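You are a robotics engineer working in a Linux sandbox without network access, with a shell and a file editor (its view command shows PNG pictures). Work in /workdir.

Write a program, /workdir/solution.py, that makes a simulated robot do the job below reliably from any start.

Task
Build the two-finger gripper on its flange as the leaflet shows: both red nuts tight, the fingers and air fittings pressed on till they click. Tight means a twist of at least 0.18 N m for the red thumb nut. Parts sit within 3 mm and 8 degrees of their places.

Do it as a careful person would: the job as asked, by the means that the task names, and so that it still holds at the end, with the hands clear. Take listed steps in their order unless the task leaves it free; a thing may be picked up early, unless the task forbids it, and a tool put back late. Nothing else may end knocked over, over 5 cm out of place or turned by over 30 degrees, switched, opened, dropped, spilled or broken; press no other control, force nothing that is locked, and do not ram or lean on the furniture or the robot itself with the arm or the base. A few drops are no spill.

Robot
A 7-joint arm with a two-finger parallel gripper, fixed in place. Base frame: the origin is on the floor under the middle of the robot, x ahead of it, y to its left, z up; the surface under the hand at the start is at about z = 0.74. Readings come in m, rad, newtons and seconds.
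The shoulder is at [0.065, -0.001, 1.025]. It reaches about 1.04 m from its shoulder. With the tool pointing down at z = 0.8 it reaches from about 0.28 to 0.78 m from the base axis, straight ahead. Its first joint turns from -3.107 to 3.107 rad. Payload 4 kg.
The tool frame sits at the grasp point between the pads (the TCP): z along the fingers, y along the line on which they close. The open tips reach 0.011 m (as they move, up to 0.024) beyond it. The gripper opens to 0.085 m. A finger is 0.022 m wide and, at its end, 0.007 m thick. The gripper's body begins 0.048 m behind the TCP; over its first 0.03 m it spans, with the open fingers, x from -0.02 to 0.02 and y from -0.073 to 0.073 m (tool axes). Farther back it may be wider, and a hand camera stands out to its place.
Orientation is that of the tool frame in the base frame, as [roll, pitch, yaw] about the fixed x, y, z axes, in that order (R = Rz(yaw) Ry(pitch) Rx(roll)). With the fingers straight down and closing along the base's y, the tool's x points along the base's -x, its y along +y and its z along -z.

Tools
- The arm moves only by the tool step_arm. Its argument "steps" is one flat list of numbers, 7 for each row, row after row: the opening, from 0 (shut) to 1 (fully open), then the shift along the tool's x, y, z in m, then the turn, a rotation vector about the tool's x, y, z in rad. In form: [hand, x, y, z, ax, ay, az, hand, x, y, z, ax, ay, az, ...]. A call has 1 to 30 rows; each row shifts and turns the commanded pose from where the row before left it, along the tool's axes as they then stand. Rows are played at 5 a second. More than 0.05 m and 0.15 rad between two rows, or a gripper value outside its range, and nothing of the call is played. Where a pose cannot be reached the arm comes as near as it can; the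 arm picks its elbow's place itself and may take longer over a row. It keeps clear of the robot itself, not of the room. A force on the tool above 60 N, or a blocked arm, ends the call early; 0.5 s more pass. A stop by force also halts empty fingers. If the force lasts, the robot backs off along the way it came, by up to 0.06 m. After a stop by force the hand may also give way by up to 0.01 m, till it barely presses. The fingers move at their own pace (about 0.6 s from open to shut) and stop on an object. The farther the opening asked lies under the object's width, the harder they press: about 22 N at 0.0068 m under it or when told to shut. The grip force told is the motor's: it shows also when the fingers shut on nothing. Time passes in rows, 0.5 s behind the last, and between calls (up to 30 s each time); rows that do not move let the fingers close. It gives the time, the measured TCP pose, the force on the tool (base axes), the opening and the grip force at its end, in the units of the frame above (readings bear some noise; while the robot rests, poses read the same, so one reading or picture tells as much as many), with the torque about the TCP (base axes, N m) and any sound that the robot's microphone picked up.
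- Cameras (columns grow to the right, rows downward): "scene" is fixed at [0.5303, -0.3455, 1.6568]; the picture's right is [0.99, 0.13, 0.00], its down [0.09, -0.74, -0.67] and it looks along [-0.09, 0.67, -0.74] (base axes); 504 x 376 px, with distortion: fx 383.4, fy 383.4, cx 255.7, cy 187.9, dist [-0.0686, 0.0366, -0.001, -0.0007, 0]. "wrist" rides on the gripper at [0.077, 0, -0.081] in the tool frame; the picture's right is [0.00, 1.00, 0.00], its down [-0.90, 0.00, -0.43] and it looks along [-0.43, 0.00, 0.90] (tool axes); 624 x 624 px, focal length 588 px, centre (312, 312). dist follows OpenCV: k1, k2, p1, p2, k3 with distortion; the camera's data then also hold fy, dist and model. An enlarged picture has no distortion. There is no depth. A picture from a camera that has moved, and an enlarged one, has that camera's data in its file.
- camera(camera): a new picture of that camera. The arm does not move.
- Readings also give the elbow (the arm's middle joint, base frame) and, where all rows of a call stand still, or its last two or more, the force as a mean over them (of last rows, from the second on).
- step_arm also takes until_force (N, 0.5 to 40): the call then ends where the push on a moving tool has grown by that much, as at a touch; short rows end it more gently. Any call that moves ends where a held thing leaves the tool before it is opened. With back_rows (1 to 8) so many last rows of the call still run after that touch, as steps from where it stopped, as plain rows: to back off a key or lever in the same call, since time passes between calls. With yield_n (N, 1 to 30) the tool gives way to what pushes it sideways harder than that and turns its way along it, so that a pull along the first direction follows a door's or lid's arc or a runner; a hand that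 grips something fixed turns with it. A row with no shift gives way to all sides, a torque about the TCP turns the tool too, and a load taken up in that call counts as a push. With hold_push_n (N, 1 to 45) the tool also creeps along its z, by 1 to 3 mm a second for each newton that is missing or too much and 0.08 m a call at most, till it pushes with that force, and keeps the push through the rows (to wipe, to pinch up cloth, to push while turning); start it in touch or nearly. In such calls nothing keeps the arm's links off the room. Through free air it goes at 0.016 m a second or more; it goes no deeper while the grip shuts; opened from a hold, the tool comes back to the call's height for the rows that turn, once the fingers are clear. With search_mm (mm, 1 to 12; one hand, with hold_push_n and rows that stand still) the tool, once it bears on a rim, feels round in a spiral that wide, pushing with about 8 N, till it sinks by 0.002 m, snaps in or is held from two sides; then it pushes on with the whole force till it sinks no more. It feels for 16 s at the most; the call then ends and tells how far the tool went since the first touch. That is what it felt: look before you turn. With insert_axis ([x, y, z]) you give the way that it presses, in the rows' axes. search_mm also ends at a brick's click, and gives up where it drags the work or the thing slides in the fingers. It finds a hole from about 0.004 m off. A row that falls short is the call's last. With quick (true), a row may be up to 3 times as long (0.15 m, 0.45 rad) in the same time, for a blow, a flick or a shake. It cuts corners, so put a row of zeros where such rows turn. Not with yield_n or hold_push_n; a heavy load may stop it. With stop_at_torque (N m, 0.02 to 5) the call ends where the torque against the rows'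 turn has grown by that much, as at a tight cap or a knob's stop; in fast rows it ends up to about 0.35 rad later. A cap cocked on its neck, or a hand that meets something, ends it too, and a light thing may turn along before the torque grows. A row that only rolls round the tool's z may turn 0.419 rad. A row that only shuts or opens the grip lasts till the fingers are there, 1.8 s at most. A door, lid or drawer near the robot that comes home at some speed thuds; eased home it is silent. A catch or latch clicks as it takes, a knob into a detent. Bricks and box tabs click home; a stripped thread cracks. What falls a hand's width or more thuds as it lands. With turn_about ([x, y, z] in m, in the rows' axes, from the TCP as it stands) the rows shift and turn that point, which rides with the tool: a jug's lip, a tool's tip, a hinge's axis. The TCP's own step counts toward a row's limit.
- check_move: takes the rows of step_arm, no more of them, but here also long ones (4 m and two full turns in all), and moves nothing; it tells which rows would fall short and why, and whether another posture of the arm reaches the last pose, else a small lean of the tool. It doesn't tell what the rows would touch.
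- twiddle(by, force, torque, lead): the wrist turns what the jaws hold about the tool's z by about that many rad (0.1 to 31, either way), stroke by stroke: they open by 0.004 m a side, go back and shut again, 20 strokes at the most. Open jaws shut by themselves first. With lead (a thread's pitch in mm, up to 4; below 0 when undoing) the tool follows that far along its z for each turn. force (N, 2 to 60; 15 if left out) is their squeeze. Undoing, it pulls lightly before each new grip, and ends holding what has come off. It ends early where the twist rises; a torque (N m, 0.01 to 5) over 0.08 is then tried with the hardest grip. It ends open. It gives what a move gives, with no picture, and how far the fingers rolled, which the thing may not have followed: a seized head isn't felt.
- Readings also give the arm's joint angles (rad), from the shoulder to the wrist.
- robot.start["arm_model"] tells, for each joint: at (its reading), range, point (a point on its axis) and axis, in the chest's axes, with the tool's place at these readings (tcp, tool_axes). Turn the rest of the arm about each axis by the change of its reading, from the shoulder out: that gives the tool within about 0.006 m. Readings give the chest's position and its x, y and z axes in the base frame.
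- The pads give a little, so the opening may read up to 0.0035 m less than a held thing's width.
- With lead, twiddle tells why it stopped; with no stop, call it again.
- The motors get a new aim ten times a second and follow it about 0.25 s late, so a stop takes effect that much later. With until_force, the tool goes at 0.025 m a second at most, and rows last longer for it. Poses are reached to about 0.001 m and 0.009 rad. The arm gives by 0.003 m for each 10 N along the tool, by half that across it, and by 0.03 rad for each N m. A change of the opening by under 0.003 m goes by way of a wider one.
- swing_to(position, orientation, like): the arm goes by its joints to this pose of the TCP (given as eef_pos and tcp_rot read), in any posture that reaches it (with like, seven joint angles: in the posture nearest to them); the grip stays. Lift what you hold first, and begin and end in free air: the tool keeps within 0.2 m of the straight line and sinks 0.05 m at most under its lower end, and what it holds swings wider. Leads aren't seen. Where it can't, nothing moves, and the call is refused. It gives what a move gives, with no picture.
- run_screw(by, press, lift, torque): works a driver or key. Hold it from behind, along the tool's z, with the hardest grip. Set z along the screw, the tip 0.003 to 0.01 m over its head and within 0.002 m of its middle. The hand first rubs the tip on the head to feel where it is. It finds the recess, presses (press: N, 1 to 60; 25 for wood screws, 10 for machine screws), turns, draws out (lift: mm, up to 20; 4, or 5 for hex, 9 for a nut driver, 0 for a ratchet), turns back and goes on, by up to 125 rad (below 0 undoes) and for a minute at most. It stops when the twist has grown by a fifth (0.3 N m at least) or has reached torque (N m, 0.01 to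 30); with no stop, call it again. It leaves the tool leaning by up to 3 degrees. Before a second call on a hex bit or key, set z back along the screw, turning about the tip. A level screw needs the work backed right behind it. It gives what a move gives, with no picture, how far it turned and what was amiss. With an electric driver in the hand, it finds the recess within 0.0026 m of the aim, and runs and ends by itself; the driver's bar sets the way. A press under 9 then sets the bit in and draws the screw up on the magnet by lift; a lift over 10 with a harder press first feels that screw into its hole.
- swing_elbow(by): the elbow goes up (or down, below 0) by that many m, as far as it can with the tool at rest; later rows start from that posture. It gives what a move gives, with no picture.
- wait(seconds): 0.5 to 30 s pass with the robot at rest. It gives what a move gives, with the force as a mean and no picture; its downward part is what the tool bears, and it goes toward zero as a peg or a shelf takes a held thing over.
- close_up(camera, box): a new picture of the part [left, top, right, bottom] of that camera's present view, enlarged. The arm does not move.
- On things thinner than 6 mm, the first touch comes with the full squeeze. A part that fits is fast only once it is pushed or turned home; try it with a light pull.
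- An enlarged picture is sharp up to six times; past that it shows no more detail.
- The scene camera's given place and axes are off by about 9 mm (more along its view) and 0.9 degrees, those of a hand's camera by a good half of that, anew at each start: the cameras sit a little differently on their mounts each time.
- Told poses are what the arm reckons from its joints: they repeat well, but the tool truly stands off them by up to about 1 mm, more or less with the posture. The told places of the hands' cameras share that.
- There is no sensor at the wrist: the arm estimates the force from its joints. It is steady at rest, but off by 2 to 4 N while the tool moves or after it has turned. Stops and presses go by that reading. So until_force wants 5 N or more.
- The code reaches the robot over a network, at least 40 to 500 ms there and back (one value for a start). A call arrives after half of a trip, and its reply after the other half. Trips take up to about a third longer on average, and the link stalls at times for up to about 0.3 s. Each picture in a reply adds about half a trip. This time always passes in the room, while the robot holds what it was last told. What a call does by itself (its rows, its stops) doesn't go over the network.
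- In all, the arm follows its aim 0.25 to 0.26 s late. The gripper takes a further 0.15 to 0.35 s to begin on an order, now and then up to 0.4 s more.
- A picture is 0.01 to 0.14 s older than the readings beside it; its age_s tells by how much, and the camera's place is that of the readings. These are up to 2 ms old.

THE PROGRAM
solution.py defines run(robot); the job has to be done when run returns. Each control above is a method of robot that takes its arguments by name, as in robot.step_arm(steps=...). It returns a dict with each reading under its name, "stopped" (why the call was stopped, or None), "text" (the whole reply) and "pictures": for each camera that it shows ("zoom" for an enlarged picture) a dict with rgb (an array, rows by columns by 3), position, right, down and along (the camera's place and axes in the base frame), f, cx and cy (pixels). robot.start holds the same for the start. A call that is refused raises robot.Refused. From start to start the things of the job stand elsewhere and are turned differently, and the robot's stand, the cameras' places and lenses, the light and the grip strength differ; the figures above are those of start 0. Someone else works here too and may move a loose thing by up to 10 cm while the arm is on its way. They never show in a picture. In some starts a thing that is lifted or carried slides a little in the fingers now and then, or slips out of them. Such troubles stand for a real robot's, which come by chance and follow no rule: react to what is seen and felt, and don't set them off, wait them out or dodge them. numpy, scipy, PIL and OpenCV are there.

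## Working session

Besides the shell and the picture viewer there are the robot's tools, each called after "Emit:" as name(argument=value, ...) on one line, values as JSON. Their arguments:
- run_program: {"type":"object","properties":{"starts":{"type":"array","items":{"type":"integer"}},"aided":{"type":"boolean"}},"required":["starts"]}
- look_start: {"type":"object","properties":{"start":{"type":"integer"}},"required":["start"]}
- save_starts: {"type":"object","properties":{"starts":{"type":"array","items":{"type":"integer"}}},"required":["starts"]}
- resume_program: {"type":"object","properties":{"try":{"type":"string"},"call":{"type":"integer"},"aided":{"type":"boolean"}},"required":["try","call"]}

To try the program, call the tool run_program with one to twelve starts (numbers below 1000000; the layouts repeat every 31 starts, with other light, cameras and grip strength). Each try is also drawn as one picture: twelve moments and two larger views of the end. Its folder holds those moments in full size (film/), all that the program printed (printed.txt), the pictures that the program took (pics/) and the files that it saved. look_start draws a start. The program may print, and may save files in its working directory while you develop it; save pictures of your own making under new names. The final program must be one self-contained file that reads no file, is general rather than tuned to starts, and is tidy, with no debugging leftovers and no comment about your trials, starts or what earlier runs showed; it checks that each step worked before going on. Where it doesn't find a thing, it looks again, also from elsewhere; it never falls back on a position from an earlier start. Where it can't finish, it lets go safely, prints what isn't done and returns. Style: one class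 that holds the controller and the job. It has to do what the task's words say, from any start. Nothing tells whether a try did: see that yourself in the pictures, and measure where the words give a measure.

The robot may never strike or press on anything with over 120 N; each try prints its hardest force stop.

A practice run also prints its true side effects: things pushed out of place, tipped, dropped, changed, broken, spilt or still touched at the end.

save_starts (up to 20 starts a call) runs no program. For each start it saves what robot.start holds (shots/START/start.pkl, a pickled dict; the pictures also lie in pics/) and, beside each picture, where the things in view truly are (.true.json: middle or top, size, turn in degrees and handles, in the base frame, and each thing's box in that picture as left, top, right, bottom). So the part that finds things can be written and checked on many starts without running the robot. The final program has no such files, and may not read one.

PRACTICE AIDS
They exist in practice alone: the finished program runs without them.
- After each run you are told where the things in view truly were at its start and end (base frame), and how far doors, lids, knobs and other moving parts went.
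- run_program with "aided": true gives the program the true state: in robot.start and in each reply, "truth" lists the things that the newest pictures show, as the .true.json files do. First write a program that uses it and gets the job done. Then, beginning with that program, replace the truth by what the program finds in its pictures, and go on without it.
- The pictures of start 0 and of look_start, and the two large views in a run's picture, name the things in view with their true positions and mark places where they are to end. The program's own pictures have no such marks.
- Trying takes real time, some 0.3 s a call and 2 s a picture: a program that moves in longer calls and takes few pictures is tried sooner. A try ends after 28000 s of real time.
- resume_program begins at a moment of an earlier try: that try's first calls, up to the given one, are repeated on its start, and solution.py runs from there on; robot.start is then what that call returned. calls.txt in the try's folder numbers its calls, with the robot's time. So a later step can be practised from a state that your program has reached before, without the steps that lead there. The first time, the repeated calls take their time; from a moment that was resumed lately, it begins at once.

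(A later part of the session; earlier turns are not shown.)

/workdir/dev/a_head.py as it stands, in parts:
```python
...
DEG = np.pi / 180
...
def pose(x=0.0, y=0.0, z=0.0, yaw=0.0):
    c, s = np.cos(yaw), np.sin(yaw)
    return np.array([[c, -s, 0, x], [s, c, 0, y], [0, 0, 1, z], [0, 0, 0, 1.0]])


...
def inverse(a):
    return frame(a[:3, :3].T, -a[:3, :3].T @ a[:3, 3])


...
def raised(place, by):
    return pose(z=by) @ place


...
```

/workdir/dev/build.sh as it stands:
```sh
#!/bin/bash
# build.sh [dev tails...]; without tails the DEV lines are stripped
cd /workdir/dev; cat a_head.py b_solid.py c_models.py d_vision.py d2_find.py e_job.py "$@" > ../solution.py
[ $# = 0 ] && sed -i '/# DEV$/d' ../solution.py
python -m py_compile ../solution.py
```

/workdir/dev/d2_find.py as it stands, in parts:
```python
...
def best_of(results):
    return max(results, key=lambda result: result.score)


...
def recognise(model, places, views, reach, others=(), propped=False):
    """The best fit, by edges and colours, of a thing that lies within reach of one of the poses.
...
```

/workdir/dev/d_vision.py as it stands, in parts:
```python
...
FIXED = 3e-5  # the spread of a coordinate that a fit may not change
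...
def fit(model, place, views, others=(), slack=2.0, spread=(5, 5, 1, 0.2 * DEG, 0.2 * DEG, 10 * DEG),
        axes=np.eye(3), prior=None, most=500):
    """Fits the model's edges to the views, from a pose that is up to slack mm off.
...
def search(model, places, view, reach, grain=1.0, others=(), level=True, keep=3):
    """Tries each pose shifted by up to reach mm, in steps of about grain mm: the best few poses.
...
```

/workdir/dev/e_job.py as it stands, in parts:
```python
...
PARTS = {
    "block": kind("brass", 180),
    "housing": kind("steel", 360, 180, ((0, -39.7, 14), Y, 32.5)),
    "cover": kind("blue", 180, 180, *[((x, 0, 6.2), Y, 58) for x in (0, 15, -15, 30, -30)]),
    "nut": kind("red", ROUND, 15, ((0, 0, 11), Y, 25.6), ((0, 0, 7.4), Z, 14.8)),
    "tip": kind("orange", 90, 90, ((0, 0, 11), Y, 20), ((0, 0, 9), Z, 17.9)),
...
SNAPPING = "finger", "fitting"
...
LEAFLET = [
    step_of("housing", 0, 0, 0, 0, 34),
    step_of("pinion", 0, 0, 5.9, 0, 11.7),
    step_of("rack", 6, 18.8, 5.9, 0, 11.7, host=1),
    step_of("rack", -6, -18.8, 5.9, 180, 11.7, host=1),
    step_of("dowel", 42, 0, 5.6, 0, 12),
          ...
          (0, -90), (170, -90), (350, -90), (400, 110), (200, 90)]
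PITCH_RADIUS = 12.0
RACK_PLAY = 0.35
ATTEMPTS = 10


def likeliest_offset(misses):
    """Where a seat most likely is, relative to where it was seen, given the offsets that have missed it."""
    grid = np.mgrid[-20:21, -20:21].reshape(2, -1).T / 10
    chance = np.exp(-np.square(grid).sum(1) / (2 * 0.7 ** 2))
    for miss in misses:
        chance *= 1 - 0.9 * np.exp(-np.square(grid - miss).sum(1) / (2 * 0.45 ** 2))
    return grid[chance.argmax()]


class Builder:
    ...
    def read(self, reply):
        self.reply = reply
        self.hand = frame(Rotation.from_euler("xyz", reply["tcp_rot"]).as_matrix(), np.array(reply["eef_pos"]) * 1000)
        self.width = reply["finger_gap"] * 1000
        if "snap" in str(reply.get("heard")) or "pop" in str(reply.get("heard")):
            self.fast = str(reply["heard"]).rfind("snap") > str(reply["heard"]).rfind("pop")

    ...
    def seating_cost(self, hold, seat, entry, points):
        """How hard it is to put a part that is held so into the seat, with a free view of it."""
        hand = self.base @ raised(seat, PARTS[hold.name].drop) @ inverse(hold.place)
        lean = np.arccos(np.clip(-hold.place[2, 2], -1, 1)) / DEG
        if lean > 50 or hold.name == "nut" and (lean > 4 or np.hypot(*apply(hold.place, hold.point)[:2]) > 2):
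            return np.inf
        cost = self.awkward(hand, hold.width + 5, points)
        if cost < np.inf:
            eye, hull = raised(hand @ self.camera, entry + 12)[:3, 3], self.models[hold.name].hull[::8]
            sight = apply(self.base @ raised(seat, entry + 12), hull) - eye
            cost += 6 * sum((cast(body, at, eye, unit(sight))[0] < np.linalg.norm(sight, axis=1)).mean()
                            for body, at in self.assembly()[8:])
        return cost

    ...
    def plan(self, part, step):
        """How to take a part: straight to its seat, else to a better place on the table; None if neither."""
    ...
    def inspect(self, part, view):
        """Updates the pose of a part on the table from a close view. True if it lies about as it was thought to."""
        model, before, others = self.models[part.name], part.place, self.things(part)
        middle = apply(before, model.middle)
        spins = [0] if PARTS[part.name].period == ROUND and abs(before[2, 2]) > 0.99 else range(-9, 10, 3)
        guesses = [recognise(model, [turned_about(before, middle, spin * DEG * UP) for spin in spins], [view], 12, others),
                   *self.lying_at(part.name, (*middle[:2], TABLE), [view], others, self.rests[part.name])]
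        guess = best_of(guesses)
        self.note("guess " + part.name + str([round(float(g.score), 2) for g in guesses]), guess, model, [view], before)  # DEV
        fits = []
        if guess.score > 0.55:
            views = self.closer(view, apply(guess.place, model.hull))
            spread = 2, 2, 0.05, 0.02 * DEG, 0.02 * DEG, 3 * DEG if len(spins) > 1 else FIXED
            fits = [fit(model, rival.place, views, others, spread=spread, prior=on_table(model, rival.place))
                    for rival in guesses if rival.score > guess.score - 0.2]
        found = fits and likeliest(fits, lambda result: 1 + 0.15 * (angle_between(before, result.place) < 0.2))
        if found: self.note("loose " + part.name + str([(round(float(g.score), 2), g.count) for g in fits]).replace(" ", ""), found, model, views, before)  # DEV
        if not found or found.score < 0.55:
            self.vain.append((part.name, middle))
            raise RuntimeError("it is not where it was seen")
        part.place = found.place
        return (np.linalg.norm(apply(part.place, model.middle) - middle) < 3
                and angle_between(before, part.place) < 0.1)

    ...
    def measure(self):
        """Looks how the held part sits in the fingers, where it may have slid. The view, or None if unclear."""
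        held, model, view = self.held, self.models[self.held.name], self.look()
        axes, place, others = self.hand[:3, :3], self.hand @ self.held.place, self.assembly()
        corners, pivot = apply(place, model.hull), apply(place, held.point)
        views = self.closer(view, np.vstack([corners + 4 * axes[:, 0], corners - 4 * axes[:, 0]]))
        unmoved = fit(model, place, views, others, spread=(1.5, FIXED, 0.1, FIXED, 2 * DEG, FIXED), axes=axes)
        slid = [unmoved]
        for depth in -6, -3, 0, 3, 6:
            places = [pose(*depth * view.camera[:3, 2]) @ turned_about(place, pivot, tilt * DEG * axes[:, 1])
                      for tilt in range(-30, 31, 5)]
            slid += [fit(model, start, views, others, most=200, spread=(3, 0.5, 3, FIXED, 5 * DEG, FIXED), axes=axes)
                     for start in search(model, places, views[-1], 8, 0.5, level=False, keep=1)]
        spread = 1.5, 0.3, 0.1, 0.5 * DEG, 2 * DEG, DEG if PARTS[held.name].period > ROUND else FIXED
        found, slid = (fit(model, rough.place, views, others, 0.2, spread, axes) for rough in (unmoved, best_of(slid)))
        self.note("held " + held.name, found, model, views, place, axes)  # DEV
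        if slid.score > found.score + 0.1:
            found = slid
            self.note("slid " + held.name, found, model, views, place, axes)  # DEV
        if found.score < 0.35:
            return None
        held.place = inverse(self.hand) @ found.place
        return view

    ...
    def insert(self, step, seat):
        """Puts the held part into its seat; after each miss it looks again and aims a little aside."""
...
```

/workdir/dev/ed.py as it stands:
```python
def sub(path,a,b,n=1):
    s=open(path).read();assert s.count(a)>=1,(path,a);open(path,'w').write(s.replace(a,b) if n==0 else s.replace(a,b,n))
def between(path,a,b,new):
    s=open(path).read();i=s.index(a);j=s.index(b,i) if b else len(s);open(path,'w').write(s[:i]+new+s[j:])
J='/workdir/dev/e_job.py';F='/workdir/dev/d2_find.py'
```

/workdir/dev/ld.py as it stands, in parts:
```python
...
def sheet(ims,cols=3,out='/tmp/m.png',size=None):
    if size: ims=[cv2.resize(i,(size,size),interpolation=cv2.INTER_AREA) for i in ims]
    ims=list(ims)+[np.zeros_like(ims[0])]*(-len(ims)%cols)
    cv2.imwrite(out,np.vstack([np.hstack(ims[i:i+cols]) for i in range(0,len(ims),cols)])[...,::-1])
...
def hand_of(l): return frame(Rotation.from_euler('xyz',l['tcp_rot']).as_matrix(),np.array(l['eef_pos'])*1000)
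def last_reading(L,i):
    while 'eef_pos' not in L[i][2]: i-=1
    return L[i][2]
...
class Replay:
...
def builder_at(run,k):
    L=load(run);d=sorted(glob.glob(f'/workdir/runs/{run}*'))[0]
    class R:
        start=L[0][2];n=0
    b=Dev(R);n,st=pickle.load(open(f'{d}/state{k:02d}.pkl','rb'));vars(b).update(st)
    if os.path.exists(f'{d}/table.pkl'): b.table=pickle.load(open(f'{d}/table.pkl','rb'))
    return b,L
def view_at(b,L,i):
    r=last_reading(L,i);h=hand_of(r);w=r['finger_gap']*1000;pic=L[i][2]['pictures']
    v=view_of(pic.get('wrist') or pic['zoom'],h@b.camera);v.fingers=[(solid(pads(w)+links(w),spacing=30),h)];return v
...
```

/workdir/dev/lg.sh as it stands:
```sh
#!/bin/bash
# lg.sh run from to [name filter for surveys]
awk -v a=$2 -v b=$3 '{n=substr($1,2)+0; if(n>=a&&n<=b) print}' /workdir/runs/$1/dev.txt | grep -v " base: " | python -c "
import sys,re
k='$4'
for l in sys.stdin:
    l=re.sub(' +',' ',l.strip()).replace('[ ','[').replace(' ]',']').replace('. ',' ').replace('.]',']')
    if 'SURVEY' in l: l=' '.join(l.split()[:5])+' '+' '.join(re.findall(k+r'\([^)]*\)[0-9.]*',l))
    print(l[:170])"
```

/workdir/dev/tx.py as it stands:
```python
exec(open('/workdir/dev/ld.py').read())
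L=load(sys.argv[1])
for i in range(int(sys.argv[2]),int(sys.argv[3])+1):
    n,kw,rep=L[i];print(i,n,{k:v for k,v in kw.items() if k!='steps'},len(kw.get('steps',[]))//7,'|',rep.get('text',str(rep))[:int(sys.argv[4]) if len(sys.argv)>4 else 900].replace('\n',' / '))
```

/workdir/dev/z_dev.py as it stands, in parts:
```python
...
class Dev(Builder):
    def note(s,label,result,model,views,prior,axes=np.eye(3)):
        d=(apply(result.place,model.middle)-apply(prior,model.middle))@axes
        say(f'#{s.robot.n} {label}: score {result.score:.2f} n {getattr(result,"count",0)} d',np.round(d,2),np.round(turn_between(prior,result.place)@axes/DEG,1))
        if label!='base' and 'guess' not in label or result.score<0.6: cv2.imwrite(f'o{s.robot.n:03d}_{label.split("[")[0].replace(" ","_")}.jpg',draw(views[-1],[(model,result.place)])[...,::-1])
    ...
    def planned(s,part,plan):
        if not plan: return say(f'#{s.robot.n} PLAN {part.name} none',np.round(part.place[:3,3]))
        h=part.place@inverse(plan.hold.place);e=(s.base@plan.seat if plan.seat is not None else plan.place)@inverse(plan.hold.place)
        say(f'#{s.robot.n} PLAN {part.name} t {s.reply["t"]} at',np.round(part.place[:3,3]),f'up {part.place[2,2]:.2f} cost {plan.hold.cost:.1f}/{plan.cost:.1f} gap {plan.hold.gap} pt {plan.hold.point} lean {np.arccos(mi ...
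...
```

```bash
cd /workdir/runs; /workdir/dev/lg.sh 031_start38 395 457 fitting | cut -c1-150; echo; /workdir/dev/lg.sh 031_start68 235 262 nut | cut -c1-330; grep "#247 SURVEY\|#244 SURVEY" 031_start68/dev.txt; echo; /workdir/dev/lg.sh 031_start36 83 86 x; /workdir/dev/lg.sh 031_start36 138 225 rack | cut -c1-150; ls 031_start36 | grep -E "^o(08[3-6]|14[0-4]|18[0-3])"
```

```text
#398 held fitting: score 0.94 n 600 d [0.21 -0.04 -0.51] [0.2 0.1 -0.2]
#400 INSERT fitting aside spiral height 0.99 clicked False shift [0 0] off [0.46 -0.06] F [1.6, 0.2, 1.8]
#401 t 933.8 heard None stop stopped in row 2: it sank and bears again, or is held from two sides; the commanded pose is now the measured one gap 16.1
#401 INSERT fitting aside push 12 height 1.10 clicked False shift [0 0] off [-0.06 0.44] F [0.6, 0.3, -0.2]
#402 INSERT fitting aside push 18 height 1.06 clicked False shift [0 0] off [-0.08 0.4] F [-0.4, -1.6, 1.7]
#403 INSERT fitting aside [0 0] height 0.97 clicked False shift [0 0] off [-0.31 0.41] F [2.4, 0.3, 0.9]
#407 held fitting: score 0.96 n 600 d [0.21 0.01 -0.29] [-0.1 -0.1 -0]
#409 INSERT fitting aside spiral height 1.09 clicked False shift [0.3 0.2] off [0.13 0.21] F [-1.5, 0.5, 3.6]
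#410 INSERT fitting aside push 12 height 0.92 clicked False shift [0.3 0.2] off [0.6 0.41] F [-2.6, -0.1, 6.8]
#411 INSERT fitting aside push 18 height 1.01 clicked False shift [0.3 0.2] off [-0.1 0.05] F [-3.0, -0.1, 5.6]
#412 INSERT fitting aside [0.3 0.2] height 0.88 clicked False shift [0.3 0.2] off [0.08 -0.19] F [-1.8, 2.0, 12.6]
#416 held fitting: score 0.96 n 596 d [0.04 0.01 -0.12] [-0 -1.5 -0.1]
#418 INSERT fitting aside spiral height 1.36 clicked False shift [0.4 -0.5] off [0.61 0.18] F [-0.5, 0.2, -1.3]
#419 INSERT fitting aside push 12 height 1.36 clicked False shift [0.4 -0.5] off [0.82 0.82] F [-0.8, -4.7, 6.3]
#420 INSERT fitting aside push 18 height 1.45 clicked False shift [0.4 -0.5] off [1.11 0.56] F [-0.1, -1.2, 0.3]
#421 INSERT fitting aside [0.4 -0.5] height 1.42 clicked False shift [0.4 -0.5] off [1.01 0.57] F [0.4, 0.6, 2.6]
#425 held fitting: score 0.95 n 596 d [0.05 -0 -0.07] [-0 -0.2 -0]
#427 INSERT fitting aside spiral height 1.77 clicked False shift [0.4 -0.5] off [0.41 0.03] F [-1.2, 1.6, 3.9]
#428 INSERT fitting aside push 12 height 1.57 clicked False shift [0.4 -0.5] off [1 -0.34] F [-3.3, 4.7, 6.0]
#429 INSERT fitting aside push 18 height 1.71 clicked False shift [0.4 -0.5] off [0.25 0.28] F [1.0, 1.6, 0.0]
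#430 INSERT fitting aside [0.4 -0.5] height 1.81 clicked False shift [0.4 -0.5] off [0.36 0.3] F [-0.3, -1.7, 1.1]
#434 held fitting: score 0.94 n 596 d [-0 0 0.01] [0 0.2 -0]
#436 INSERT fitting aside spiral height 1.50 clicked False shift [0.7 -0.6] off [0.38 0] F [2.0, 3.1, 2.4]
#437 INSERT fitting aside push 12 height 1.52 clicked False shift [0.7 -0.6] off [0.97 -0.35] F [0.7, 3.4, 6.9]
#438 INSERT fitting aside push 18 height 1.47 clicked False shift [0.7 -0.6] off [0.46 -0.16] F [0.5, 2.6, 1.6]
#439 INSERT fitting aside [0.7 -0.6] height 1.43 clicked False shift [0.7 -0.6] off [0.44 -0.14] F [-2.9, -1.3, 0.4]
#443 held fitting: score 0.95 n 596 d [0.01 -0 -0.02] [0 0.1 -0]
#445 INSERT fitting aside spiral height 1.50 clicked False shift [0.3 -0.9] off [0.68 0.42] F [-1.8, -1.8, 0.2]
#446 INSERT fitting aside push 12 height 1.54 clicked False shift [0.3 -0.9] off [1.16 -0.03] F [0.9, 1.1, 3.1]
#447 INSERT fitting aside push 18 height 1.53 clicked False shift [0.3 -0.9] off [0.64 0.26] F [-1.9, 4.3, 2.0]
#448 INSERT fitting aside [0.3 -0.9] height 1.67 clicked False shift [0.3 -0.9] off [0.62 0.01] F [1.3, 2.8, -1.4]
#452 held fitting: score 0.97 n 596 d [-0.01 -0 0.03] [0.1 0.9 -0]
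#454 INSERT fitting aside spiral height 7.29 clicked False shift [-0.9 0.3] off [-0.2 -0.56] F [-1.7, -1.6, -2.2]
#455 INSERT fitting aside push 12 height 1.19 clicked False shift [-0.9 0.3] off [-0.37 -0.7] F [-1.8, -1.3, 4.1]
#456 INSERT fitting aside push 18 height 1.50 clicked False shift [-0.9 0.3] off [-0.44 -1.57] F [-0.8, -0.6, 2.0]
#457 INSERT fitting aside [-0.9 0.3] height 1.49 clicked False shift [-0.9 0.3] off [-0.47 -1.5] F [0.0, 0.6, 0.3]

#235 propped cover: score 0.86 n 574 d [-0.45 0.96 4.64] [17.1 0.8 5.3]
#244 confirm cover: score 0.94 n 603 d [0.16 -0.13 0.07] [-0.1 0.1 -0.1]
#244 SURVEY 1 cpu 217 nut(216,297)0.98
#244 PLAN cover t 453.1 at [521 250 749] up 0.96 cost 25.1/25.2 gap 68 pt (0, 0, 6.2) lean 17/0 roll -20/-8 PARK
#249 picked gap 57.9 force 24.8
#253 held cover: score 0.99 n 543 d [-0.34 -0.44 0.06] [-0.1 -0.2 -0.2]
#257 PLAN cover t 482.8 at [225 566 740] up 1.00 cost 0.0/3.3 gap 68 pt (0, 0, 6.2) lean 0/0 roll -8/-90
#259 guess cover[0.95, 0.95, 0.56]: score 0.95 n 167 d [-0.46 -0.67 0.04] [-0 0 -0.2]
#259 loose cover[(0.94,570),(0.94,570)]: score 0.94 n 570 d [-0.46 -0.67 0.08] [-0 0 -0.1]
#262 picked gap 57.9 force 25.2
#244 SURVEY 1 cpu 217 block(114,446)0.95 nut(216,297)0.98 tip(533,297)1.0 tip(472,352)1.0 sensor(429,223)0.9 fitting(224,416)0.8 fitting(6,473)0.8 finger(451,175)0.94 finger(323,257)0.9 cover(521,250 up1.0 PROPPED z749)

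#83 built pinion: score 0.83 n 1048 d [0.2 -0.09 -0.04] [0.2 0.1 -0.3]
#83 PLAN rack t 130.0 at [273 478 740] up 1.00 cost 0.2/7.6 gap 18 pt (20, 0, 18) lean 0/0 roll 44/-78
#86 guess rack[0.43, 0.53, 0.49, 0.44]: score 0.53 n 155 d [4.93 -17.81 0] [0 -0 0.1]
#86 RECOVER
#138 built rack: score 0.92 n 1112 d [0.25 0.67 -0.04] [-0.2 -0.3 -0.3]
#138 PLAN rack t 216.8 at [273 478 740] up 1.00 cost 8.2/16.1 gap 18 pt (20, 0, 18) lean 0/0 roll 44/98
#141 guess rack[0.66, 0.58, 0.42, 0.43]: score 0.66 n 156 d [1.36 -6.13 0] [0 0 0.7]
#142 loose rack[(0.57,948),(0.51,927)]: score 0.57 n 948 d [1.29 -6.21 0] [0 -0 0.7]
#142 PLAN rack t 221.2 at [274 472 740] up 1.00 cost 8.2/16.1 gap 18 pt (20, 0, 18) lean 0/0 roll 45/98
#144 guess rack[0.53, 0.55, 0.37, 0.37]: score 0.55 n 183 d [2.07 -6.21 -0] [0 -0 -0.1]
#144 RECOVER
#176 SURVEY 1 cpu 13 rack(273,478)0.89
#176 PLAN rack t 262.4 at [273 478 740] up 1.00 cost 16.2/24.1 gap 18 pt (20, 0, 18) lean 0/0 roll 44/98
#179 guess rack[0.65, 0.58, 0.37, 0.46]: score 0.65 n 182 d [1.98 -5.83 -0] [0 -0 0.2]
#180 loose rack[(0.58,1142),(0.54,1123),(0.35,787)]: score 0.58 n 1142 d [1.93 -5.9 0] [0 -0 0.4]
#180 PLAN rack t 280.4 at [275 472 740] up 1.00 cost 16.2/24.1 gap 18 pt (20, 0, 18) lean 0/0 roll 45/98
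#182 guess rack[0.64, 0.57, 0.37, 0.44]: score 0.64 n 184 d [-0.17 0.05 -0] [0 0 -0.5]
#183 loose rack[(0.64,1144),(0.52,1008)]: score 0.64 n 1144 d [-0.13 -0.06 -0] [0 -0 -0.2]
#186 picked gap 8.0 force 42.9
#191 held rack: score 0.55 n 624 d [-0.51 -0.28 0.07] [-0.4 -0.5 0.6]
#192 built pinion: score 0.73 n 130 d [-0.17 -0.04 0] [-0.1 -0 0.8]
#194 INSERT rack aside [0 0] height 11.10 clicked False shift [0.09 0.35] off [-0.33 -0.07] F [0.1, -0.4, -1.1]
#198 held rack: score 0.59 n 626 d [0.06 -0.47 -0.03] [0.2 0.2 1]
#199 built pinion: score 0.72 n 116 d [0.15 0.11 0.02] [-0 -0 0.2]
#201 INSERT rack aside [-0.4 -0.2] height 11.07 clicked False shift [-0.28 0.15] off [0.15 -0.16] F [-0.4, 0.8, 0.0]
#205 held rack: score 0.57 n 644 d [-0.15 -0.25 0] [0.3 1.1 0.5]
#206 built pinion: score 0.68 n 130 d [0.12 0.08 0.03] [-0.1 -0.1 0.4]
#208 INSERT rack aside [0.2 -0.6] height 10.22 clicked False shift [0.42 -0.25] off [0.17 -0.27] F [0.2, 0.5, -0.7]
#212 held rack: score 0.49 n 622 d [-1.78 0.02 -0.02] [0.2 0.8 -0]
#212 slid rack: score 0.79 n 694 d [6.9 0.81 -1.8] [0 -4.5 -1.6]
#213 built pinion: score 0.72 n 82 d [0.03 -0.1 -0.01] [-0 0.1 0.4]
#215 INSERT rack aside [-0.2 0.8] height 12.37 clicked False shift [0.11 1.15] off [-0.15 0.12] F [0.1, -0.4, -0.7]
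#219 held rack: score 0.83 n 682 d [-0.06 0.1 0.08] [0.1 -0.1 -0.3]
#220 built pinion: score 0.77 n 268 d [-0.12 -0.08 -0] [0 0.1 -1.4]
#222 INSERT rack aside [0.8 -0.4] height 0.16 clicked False shift [0.81 -0.05] off [-0.35 -0.49] F [-1.7, -0.4, 5.7]
o083_built_pinion.jpg
o086_guess_rack.jpg
o142_loose_rack.jpg
o144_guess_rack.jpg
o180_loose_rack.jpg
o183_loose_rack.jpg
```

```bash
cd /tmp/w; /workdir/dev/lg.sh 031_start38 345 398 fitting | cut -c1-150; grep -E "^#(39[0-9]|40[0-9]) " /workdir/runs/031_start38/dev.txt | grep base; python /workdir/dev/tx.py 031_start38 399 403 | cut -c1-420; python - <<'E'
import sys; sys.path.insert(0,'/workdir/dev')
from ld import *
d='/workdir/runs/031_start36/'
fs=[d+f for f in ('o086_guess_rack.jpg','p086.png','o142_loose_rack.jpg','p142.png')]+glob.glob('/workdir/runs/031_start38/o407_held*')+['/workdir/runs/031_start38/p406.png']
sheet([cv2.imread(f)[...,::-1] for f in fs],3,size=600)
E
```

```text
#347 SURVEY 1 cpu 5 fitting(345,675)0.83 fitting(444,487)0.78
#347 PLAN tip t 841.9 at [389 253 740] up 1.00 cost 0.2/0.4 gap 30 pt (0, 0, 11) lean 0/1 roll -43/-2
#350 guess tip[0.99, 0.99, 0.66, 0.84, 0.58]: score 0.99 n 131 d [-0.19 0.27 0.01] [0 -0 -0.1]
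#351 loose tip[(0.9,392),(0.9,392),(0.65,394)]: score 0.90 n 392 d [-0.13 0.21 0.06] [0 -0 0.1]
#354 picked gap 20.0 force 32.6
#359 held tip: score 0.85 n 308 d [-0.25 0.07 -0.19] [0.3 0.5 0]
#360 built finger: score 0.84 n 864 d [0.03 0.1 0.03] [-0.1 0 0]
#362 INSERT tip aside [0 0] height -0.58 clicked False shift [0.06 1.35] off [0.02 -0.26] F [1.6, -3.0, 4.3]
#367 built tip: score 0.99 n 392 d [-0.11 0.32 0.42] [-0.8 0 -0.3]
#367 PLAN fitting t 873.4 at [444 487 740] up 1.00 cost 0.1/3.1 gap 25.5 pt (0, 0, 15.5) lean 0/1 roll -22/4
#370 guess fitting[0.9, 0.9, 0.19, 0.16]: score 0.90 n 119 d [-0.65 0.15 0] [-0 -0 1]
#371 loose fitting[(0.93,604),(0.93,604)]: score 0.93 n 604 d [-0.53 0.29 0.07] [-0 -0 -1]
#374 picked gap 16.1 force 32.6
#379 held fitting: score 0.92 n 624 d [-0.04 -0.03 -0.51] [-0.1 0.4 0]
#381 t 894.9 heard snap stop stopped in row 14: the force on the tool changed by as much as was asked; the commanded pose now lies on the row's line, 
#381 INSERT fitting aside [0 0] height -0.68 clicked True shift [0 0] off [-0.35 -0.1] F [-1.6, 0.4, 0.6]
#386 built fitting: score 0.94 n 558 d [0.15 -0.11 -0.37] [-1.2 0.2 -0]
#386 PLAN fitting t 899.9 at [345 675 740] up 1.00 cost 3.0/18.5 gap 25.5 pt (0, 0, 15.5) lean 15/16 roll 5/-4
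#389 guess fitting[0.87, 0.86, 0.12, 0.09]: score 0.87 n 113 d [-0.01 -0.74 0] [0 -0 4.5]
#390 loose fitting[(0.95,610),(0.96,610)]: score 0.95 n 610 d [0.09 -0.51 0.06] [0 -0 4.7]
#393 picked gap 16.1 force 33.2
#398 held fitting: score 0.94 n 600 d [0.21 -0.04 -0.51] [0.2 0.1 -0.2]
#398 base: score 0.97 n 317 d [-0.23 -0.18 -0.46] [0. 0. 0.]
#407 base: score 0.97 n 333 d [0.15 0.08 0.12] [0. 0. 0.]
399 step_arm {} 5 | t: 919.6 / eef_pos: [0.3431, 0.3915, 0.8121] / tcp_rot: [3.135, -0.277, 0.787] / ft_force: [0.7, 0.6, 0.2] / mean force: [-0.13, 0.0, -0.14] / ft_torque: [0.0, -0.08, 0.06] / finger_gap: 0.0161 / finger_force: 32.6 / joint angles: [0.962, 0.586, -0.028, 1.993, 0.258, 0.3, -0.435] / elbow: [0.198, 0.1881, 1.375] / joints allow a turn about the tool's z of: [4.014, -4.363] / chest position: [0.0001,
400 step_arm {'until_force': 8.0} 15 | t: 923.5 / eef_pos: [0.3433, 0.3916, 0.8013] / tcp_rot: [3.133, -0.277, 0.787] / ft_force: [1.6, 0.2, 1.8] / ft_torque: [-0.04, 0.3, -0.01] / finger_gap: 0.0161 / finger_force: 32.9 / joint angles: [0.97, 0.609, -0.014, 2.0, 0.264, 0.269, -0.44] / elbow: [0.2, 0.196, 1.3699] / joints allow a turn about the tool's z of: [4.014, -4.363] / chest position: [0.0001, -0.0001, 1.0249] 
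401 step_arm {'hold_push_n': 14, 'search_mm': 2.5, 'insert_axis': [-0.2734712429744432, -0.0082650014685164, 0.9618446699008831]} 2 | t: 933.8 / eef_pos: [0.3422, 0.3911, 0.8013] / tcp_rot: [3.133, -0.295, 0.799] / ft_force: [0.6, 0.3, -0.2] / mean force: [0.59, -2.05, 7.49] / ft_torque: [0.0, -0.09, -0.32] / finger_gap: 0.0161 / finger_force: 32.9 / joint angles: [0.981, 0.604, 0.0, 2.021, 0.269, 0.234, -0.436] / el
402 step_arm {'until_force': 12} 10 | t: 935.8 / eef_pos: [0.3423, 0.3913, 0.8013] / tcp_rot: [3.131, -0.288, 0.792] / ft_force: [-0.4, -1.6, 1.7] / ft_torque: [0.15, -0.03, 0.05] / finger_gap: 0.0161 / finger_force: 33.1 / joint angles: [0.984, 0.606, 0.0, 2.014, 0.264, 0.25, -0.44] / elbow: [0.1971, 0.197, 1.3709] / joints allow a turn about the tool's z of: [4.014, -4.363] / chest position: [0.0001, -0.0001, 1.024
403 step_arm {'until_force': 18} 10 | t: 938.6 / eef_pos: [0.3426, 0.3915, 0.8013] / tcp_rot: [3.135, -0.271, 0.782] / ft_force: [2.4, 0.3, 0.9] / ft_torque: [-0.04, 0.06, 0.1] / finger_gap: 0.0161 / finger_force: 33.1 / joint angles: [0.969, 0.611, -0.016, 1.995, 0.253, 0.281, -0.435] / elbow: [0.201, 0.1959, 1.3699] / joints allow a turn about the tool's z of: [4.014, -4.363] / chest position: [0.0001, -0.0001, 1.0
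```

View /tmp/m.png

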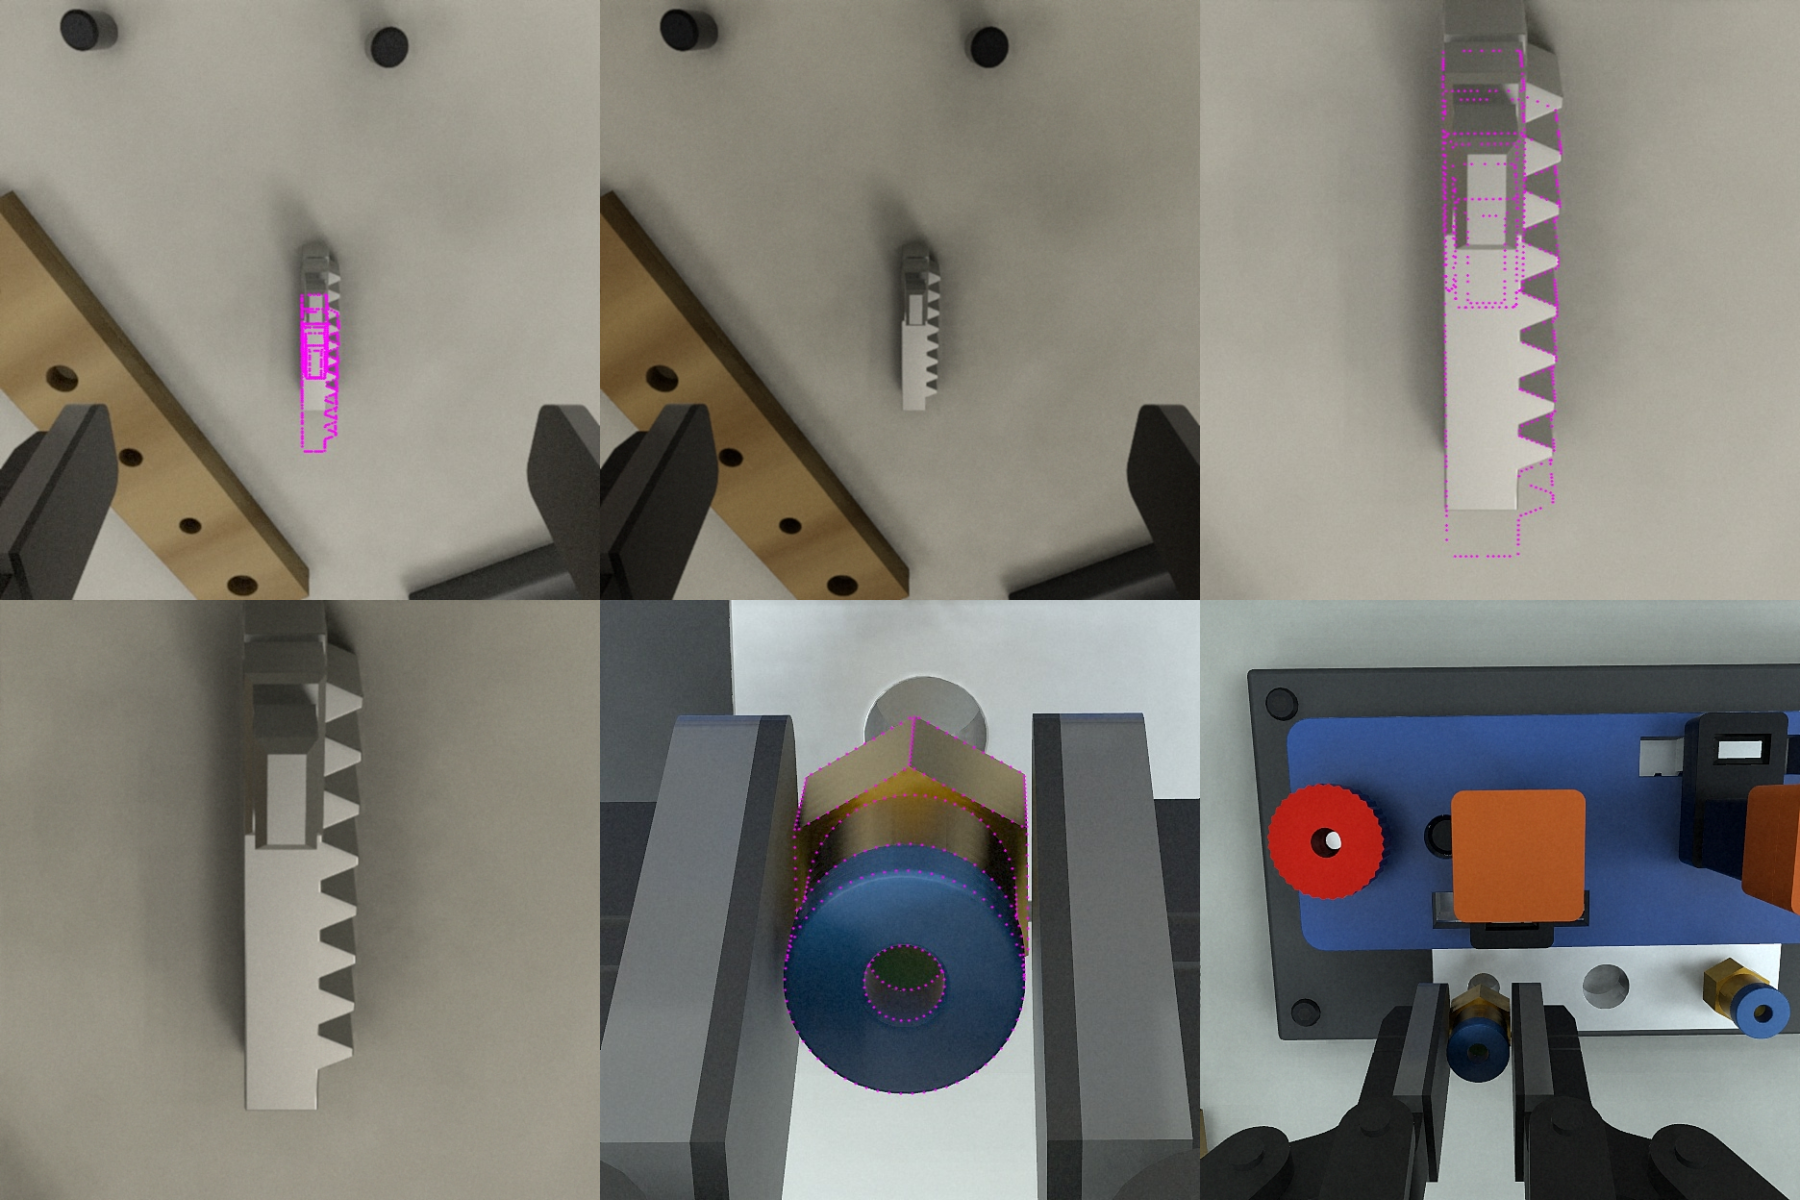

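```bash
cd /workdir/dev; python - <<'E'
from ed import *
sub(J,'''PITCH_RADIUS = 12.0
''','''PITCH_RADIUS = 12.0
TOOTH = 2 * np.pi
''')
sub(J,'''def likeliest_offset(misses):''','''def lookalikes(name, place):
    """The poses that are easily mistaken for this one: a rack looks much the same whole teeth further on."""
    return [place @ pose(teeth * TOOTH) for teeth in (-3, -2, -1, 1, 2, 3) if name == "rack"]


def likeliest_offset(misses):''')
sub(J,'''        guess = best_of(guesses)
        self.note("guess''','''        guesses += [recognise(model, [place], [view], 0, others)
                    for place in [before, *lookalikes(part.name, best_of(guesses).place)]]
        guess = best_of(guesses)
        self.note("guess''')
sub(J,'''        slid = [unmoved]
''','''        slid, starts = [unmoved], lookalikes(held.name, place)[2:4]
''')
sub(J,'''            slid += [fit(model, start, views, others, most=200, spread=(3, 0.5, 3, FIXED, 5 * DEG, FIXED), axes=axes)
                     for start in search(model, places, views[-1], 8, 0.5, level=False, keep=1)]
''','''            starts += search(model, places, views[-1], 8, 0.5, level=False, keep=1)
        slid += [fit(model, start, views, others, most=200, spread=(3, 0.5, 3, FIXED, 5 * DEG, FIXED), axes=axes)
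                 for start in starts]
''')
sub(J,'''        hand = self.base @ raised(seat, PARTS[hold.name].drop) @ inverse(hold.place)
''','''        hand = self.base @ raised(seat, PARTS[hold.name].drop - 1.5 * (hold.name in SNAPPING)) @ inverse(hold.place)
''')
E
cd /tmp/w; cat > t.py <<'E'
import sys; sys.path.insert(0,'/workdir/dev')
from ld import *
b,L=builder_at('031_start36',2)
b.robot=Replay(L,86)
part=[p for p in b.loose if p.name=='rack' and p.place[0,3]<300][0]
b.hand=hand_of(last_reading(L,86));b.closer=lambda v,p:[v]
print(b.inspect(part,view_at(b,L,86)),part.place[:3,3]);print(open('dev.txt').read().splitlines()[-2:])
b,L=builder_at('031_start38',14)
part=[p for p in b.loose if p.name=='fitting'][0];b.robot=Replay(L,0)
pl=b.plan(part,LEAFLET[14]);b.planned(part,pl);print(open('dev.txt').read().splitlines()[-1:])
b,L=builder_at('031_start38',13)
for part in [p for p in b.loose if p.name=='fitting']:
    pl=b.plan(part,LEAFLET[13]);b.planned(part,pl);print(open('dev.txt').read().splitlines()[-1:])
E
python t.py
```

```text
True [272.99 478.47 740.  ]
['#86 guess rack[0.43, 0.53, 0.49, 0.44, 0.89, 0.34, 0.45, 0.49, 0.57, 0.69, 0.89]: score 0.89 n 162 d [-0.26  0.28 -0.  ] [-0.  -0.  -0.1]', '#86 loose rack[(0.89,510),(0.69,571),(0.89,510)]: score 0.89 n 510 d [-0.26  0.27 -0.  ] [-0. -0. -0.]']
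['#0 PLAN fitting t 899.9 at [345. 675. 740.] up 1.00 cost 3.0/6.1 gap 25.5 pt (0, 0, 15.5) lean 15/15 roll 5/15 PARK']
['#0 PLAN fitting t 873.4 at [345. 675. 740.] up 1.00 cost 3.0/6.1 gap 25.5 pt (0, 0, 15.5) lean 15/15 roll 5/-11 PARK']
['#0 PLAN fitting t 873.4 at [444. 487. 740.] up 1.00 cost 0.1/8.9 gap 25.5 pt (0, 0, 15.5) lean 0/1 roll -22/4 ']
```

```bash
cd /workdir/dev; python - <<'E'
from ed import *
sub(J,'lookalikes(held.name, place)[2:4]','lookalikes(held.name, place)')
E
cat > z_drop2.py <<'E'
ATTEMPTS=4
def DROPS(k,rng):
    if k==0:
        ks=[*rng.choice([1,2,3,4,5,7,8,9,10,11,12,13,14,15],4,replace=False),rng.choice([0,6,6])]
        DROPS.plan={int(j):str(rng.choice(['assembly','assembly','carry'])) for j in ks}
        print({k:str(v) for k,v in sorted(DROPS.plan.items())})
    return DROPS.plan.get(k)
E
./build.sh z_dev.py z_drop2.py; rm -rf /workdir/runs/02[0-7]_* /workdir/runs/01[6-9]_*
```

```text
(no output)
```

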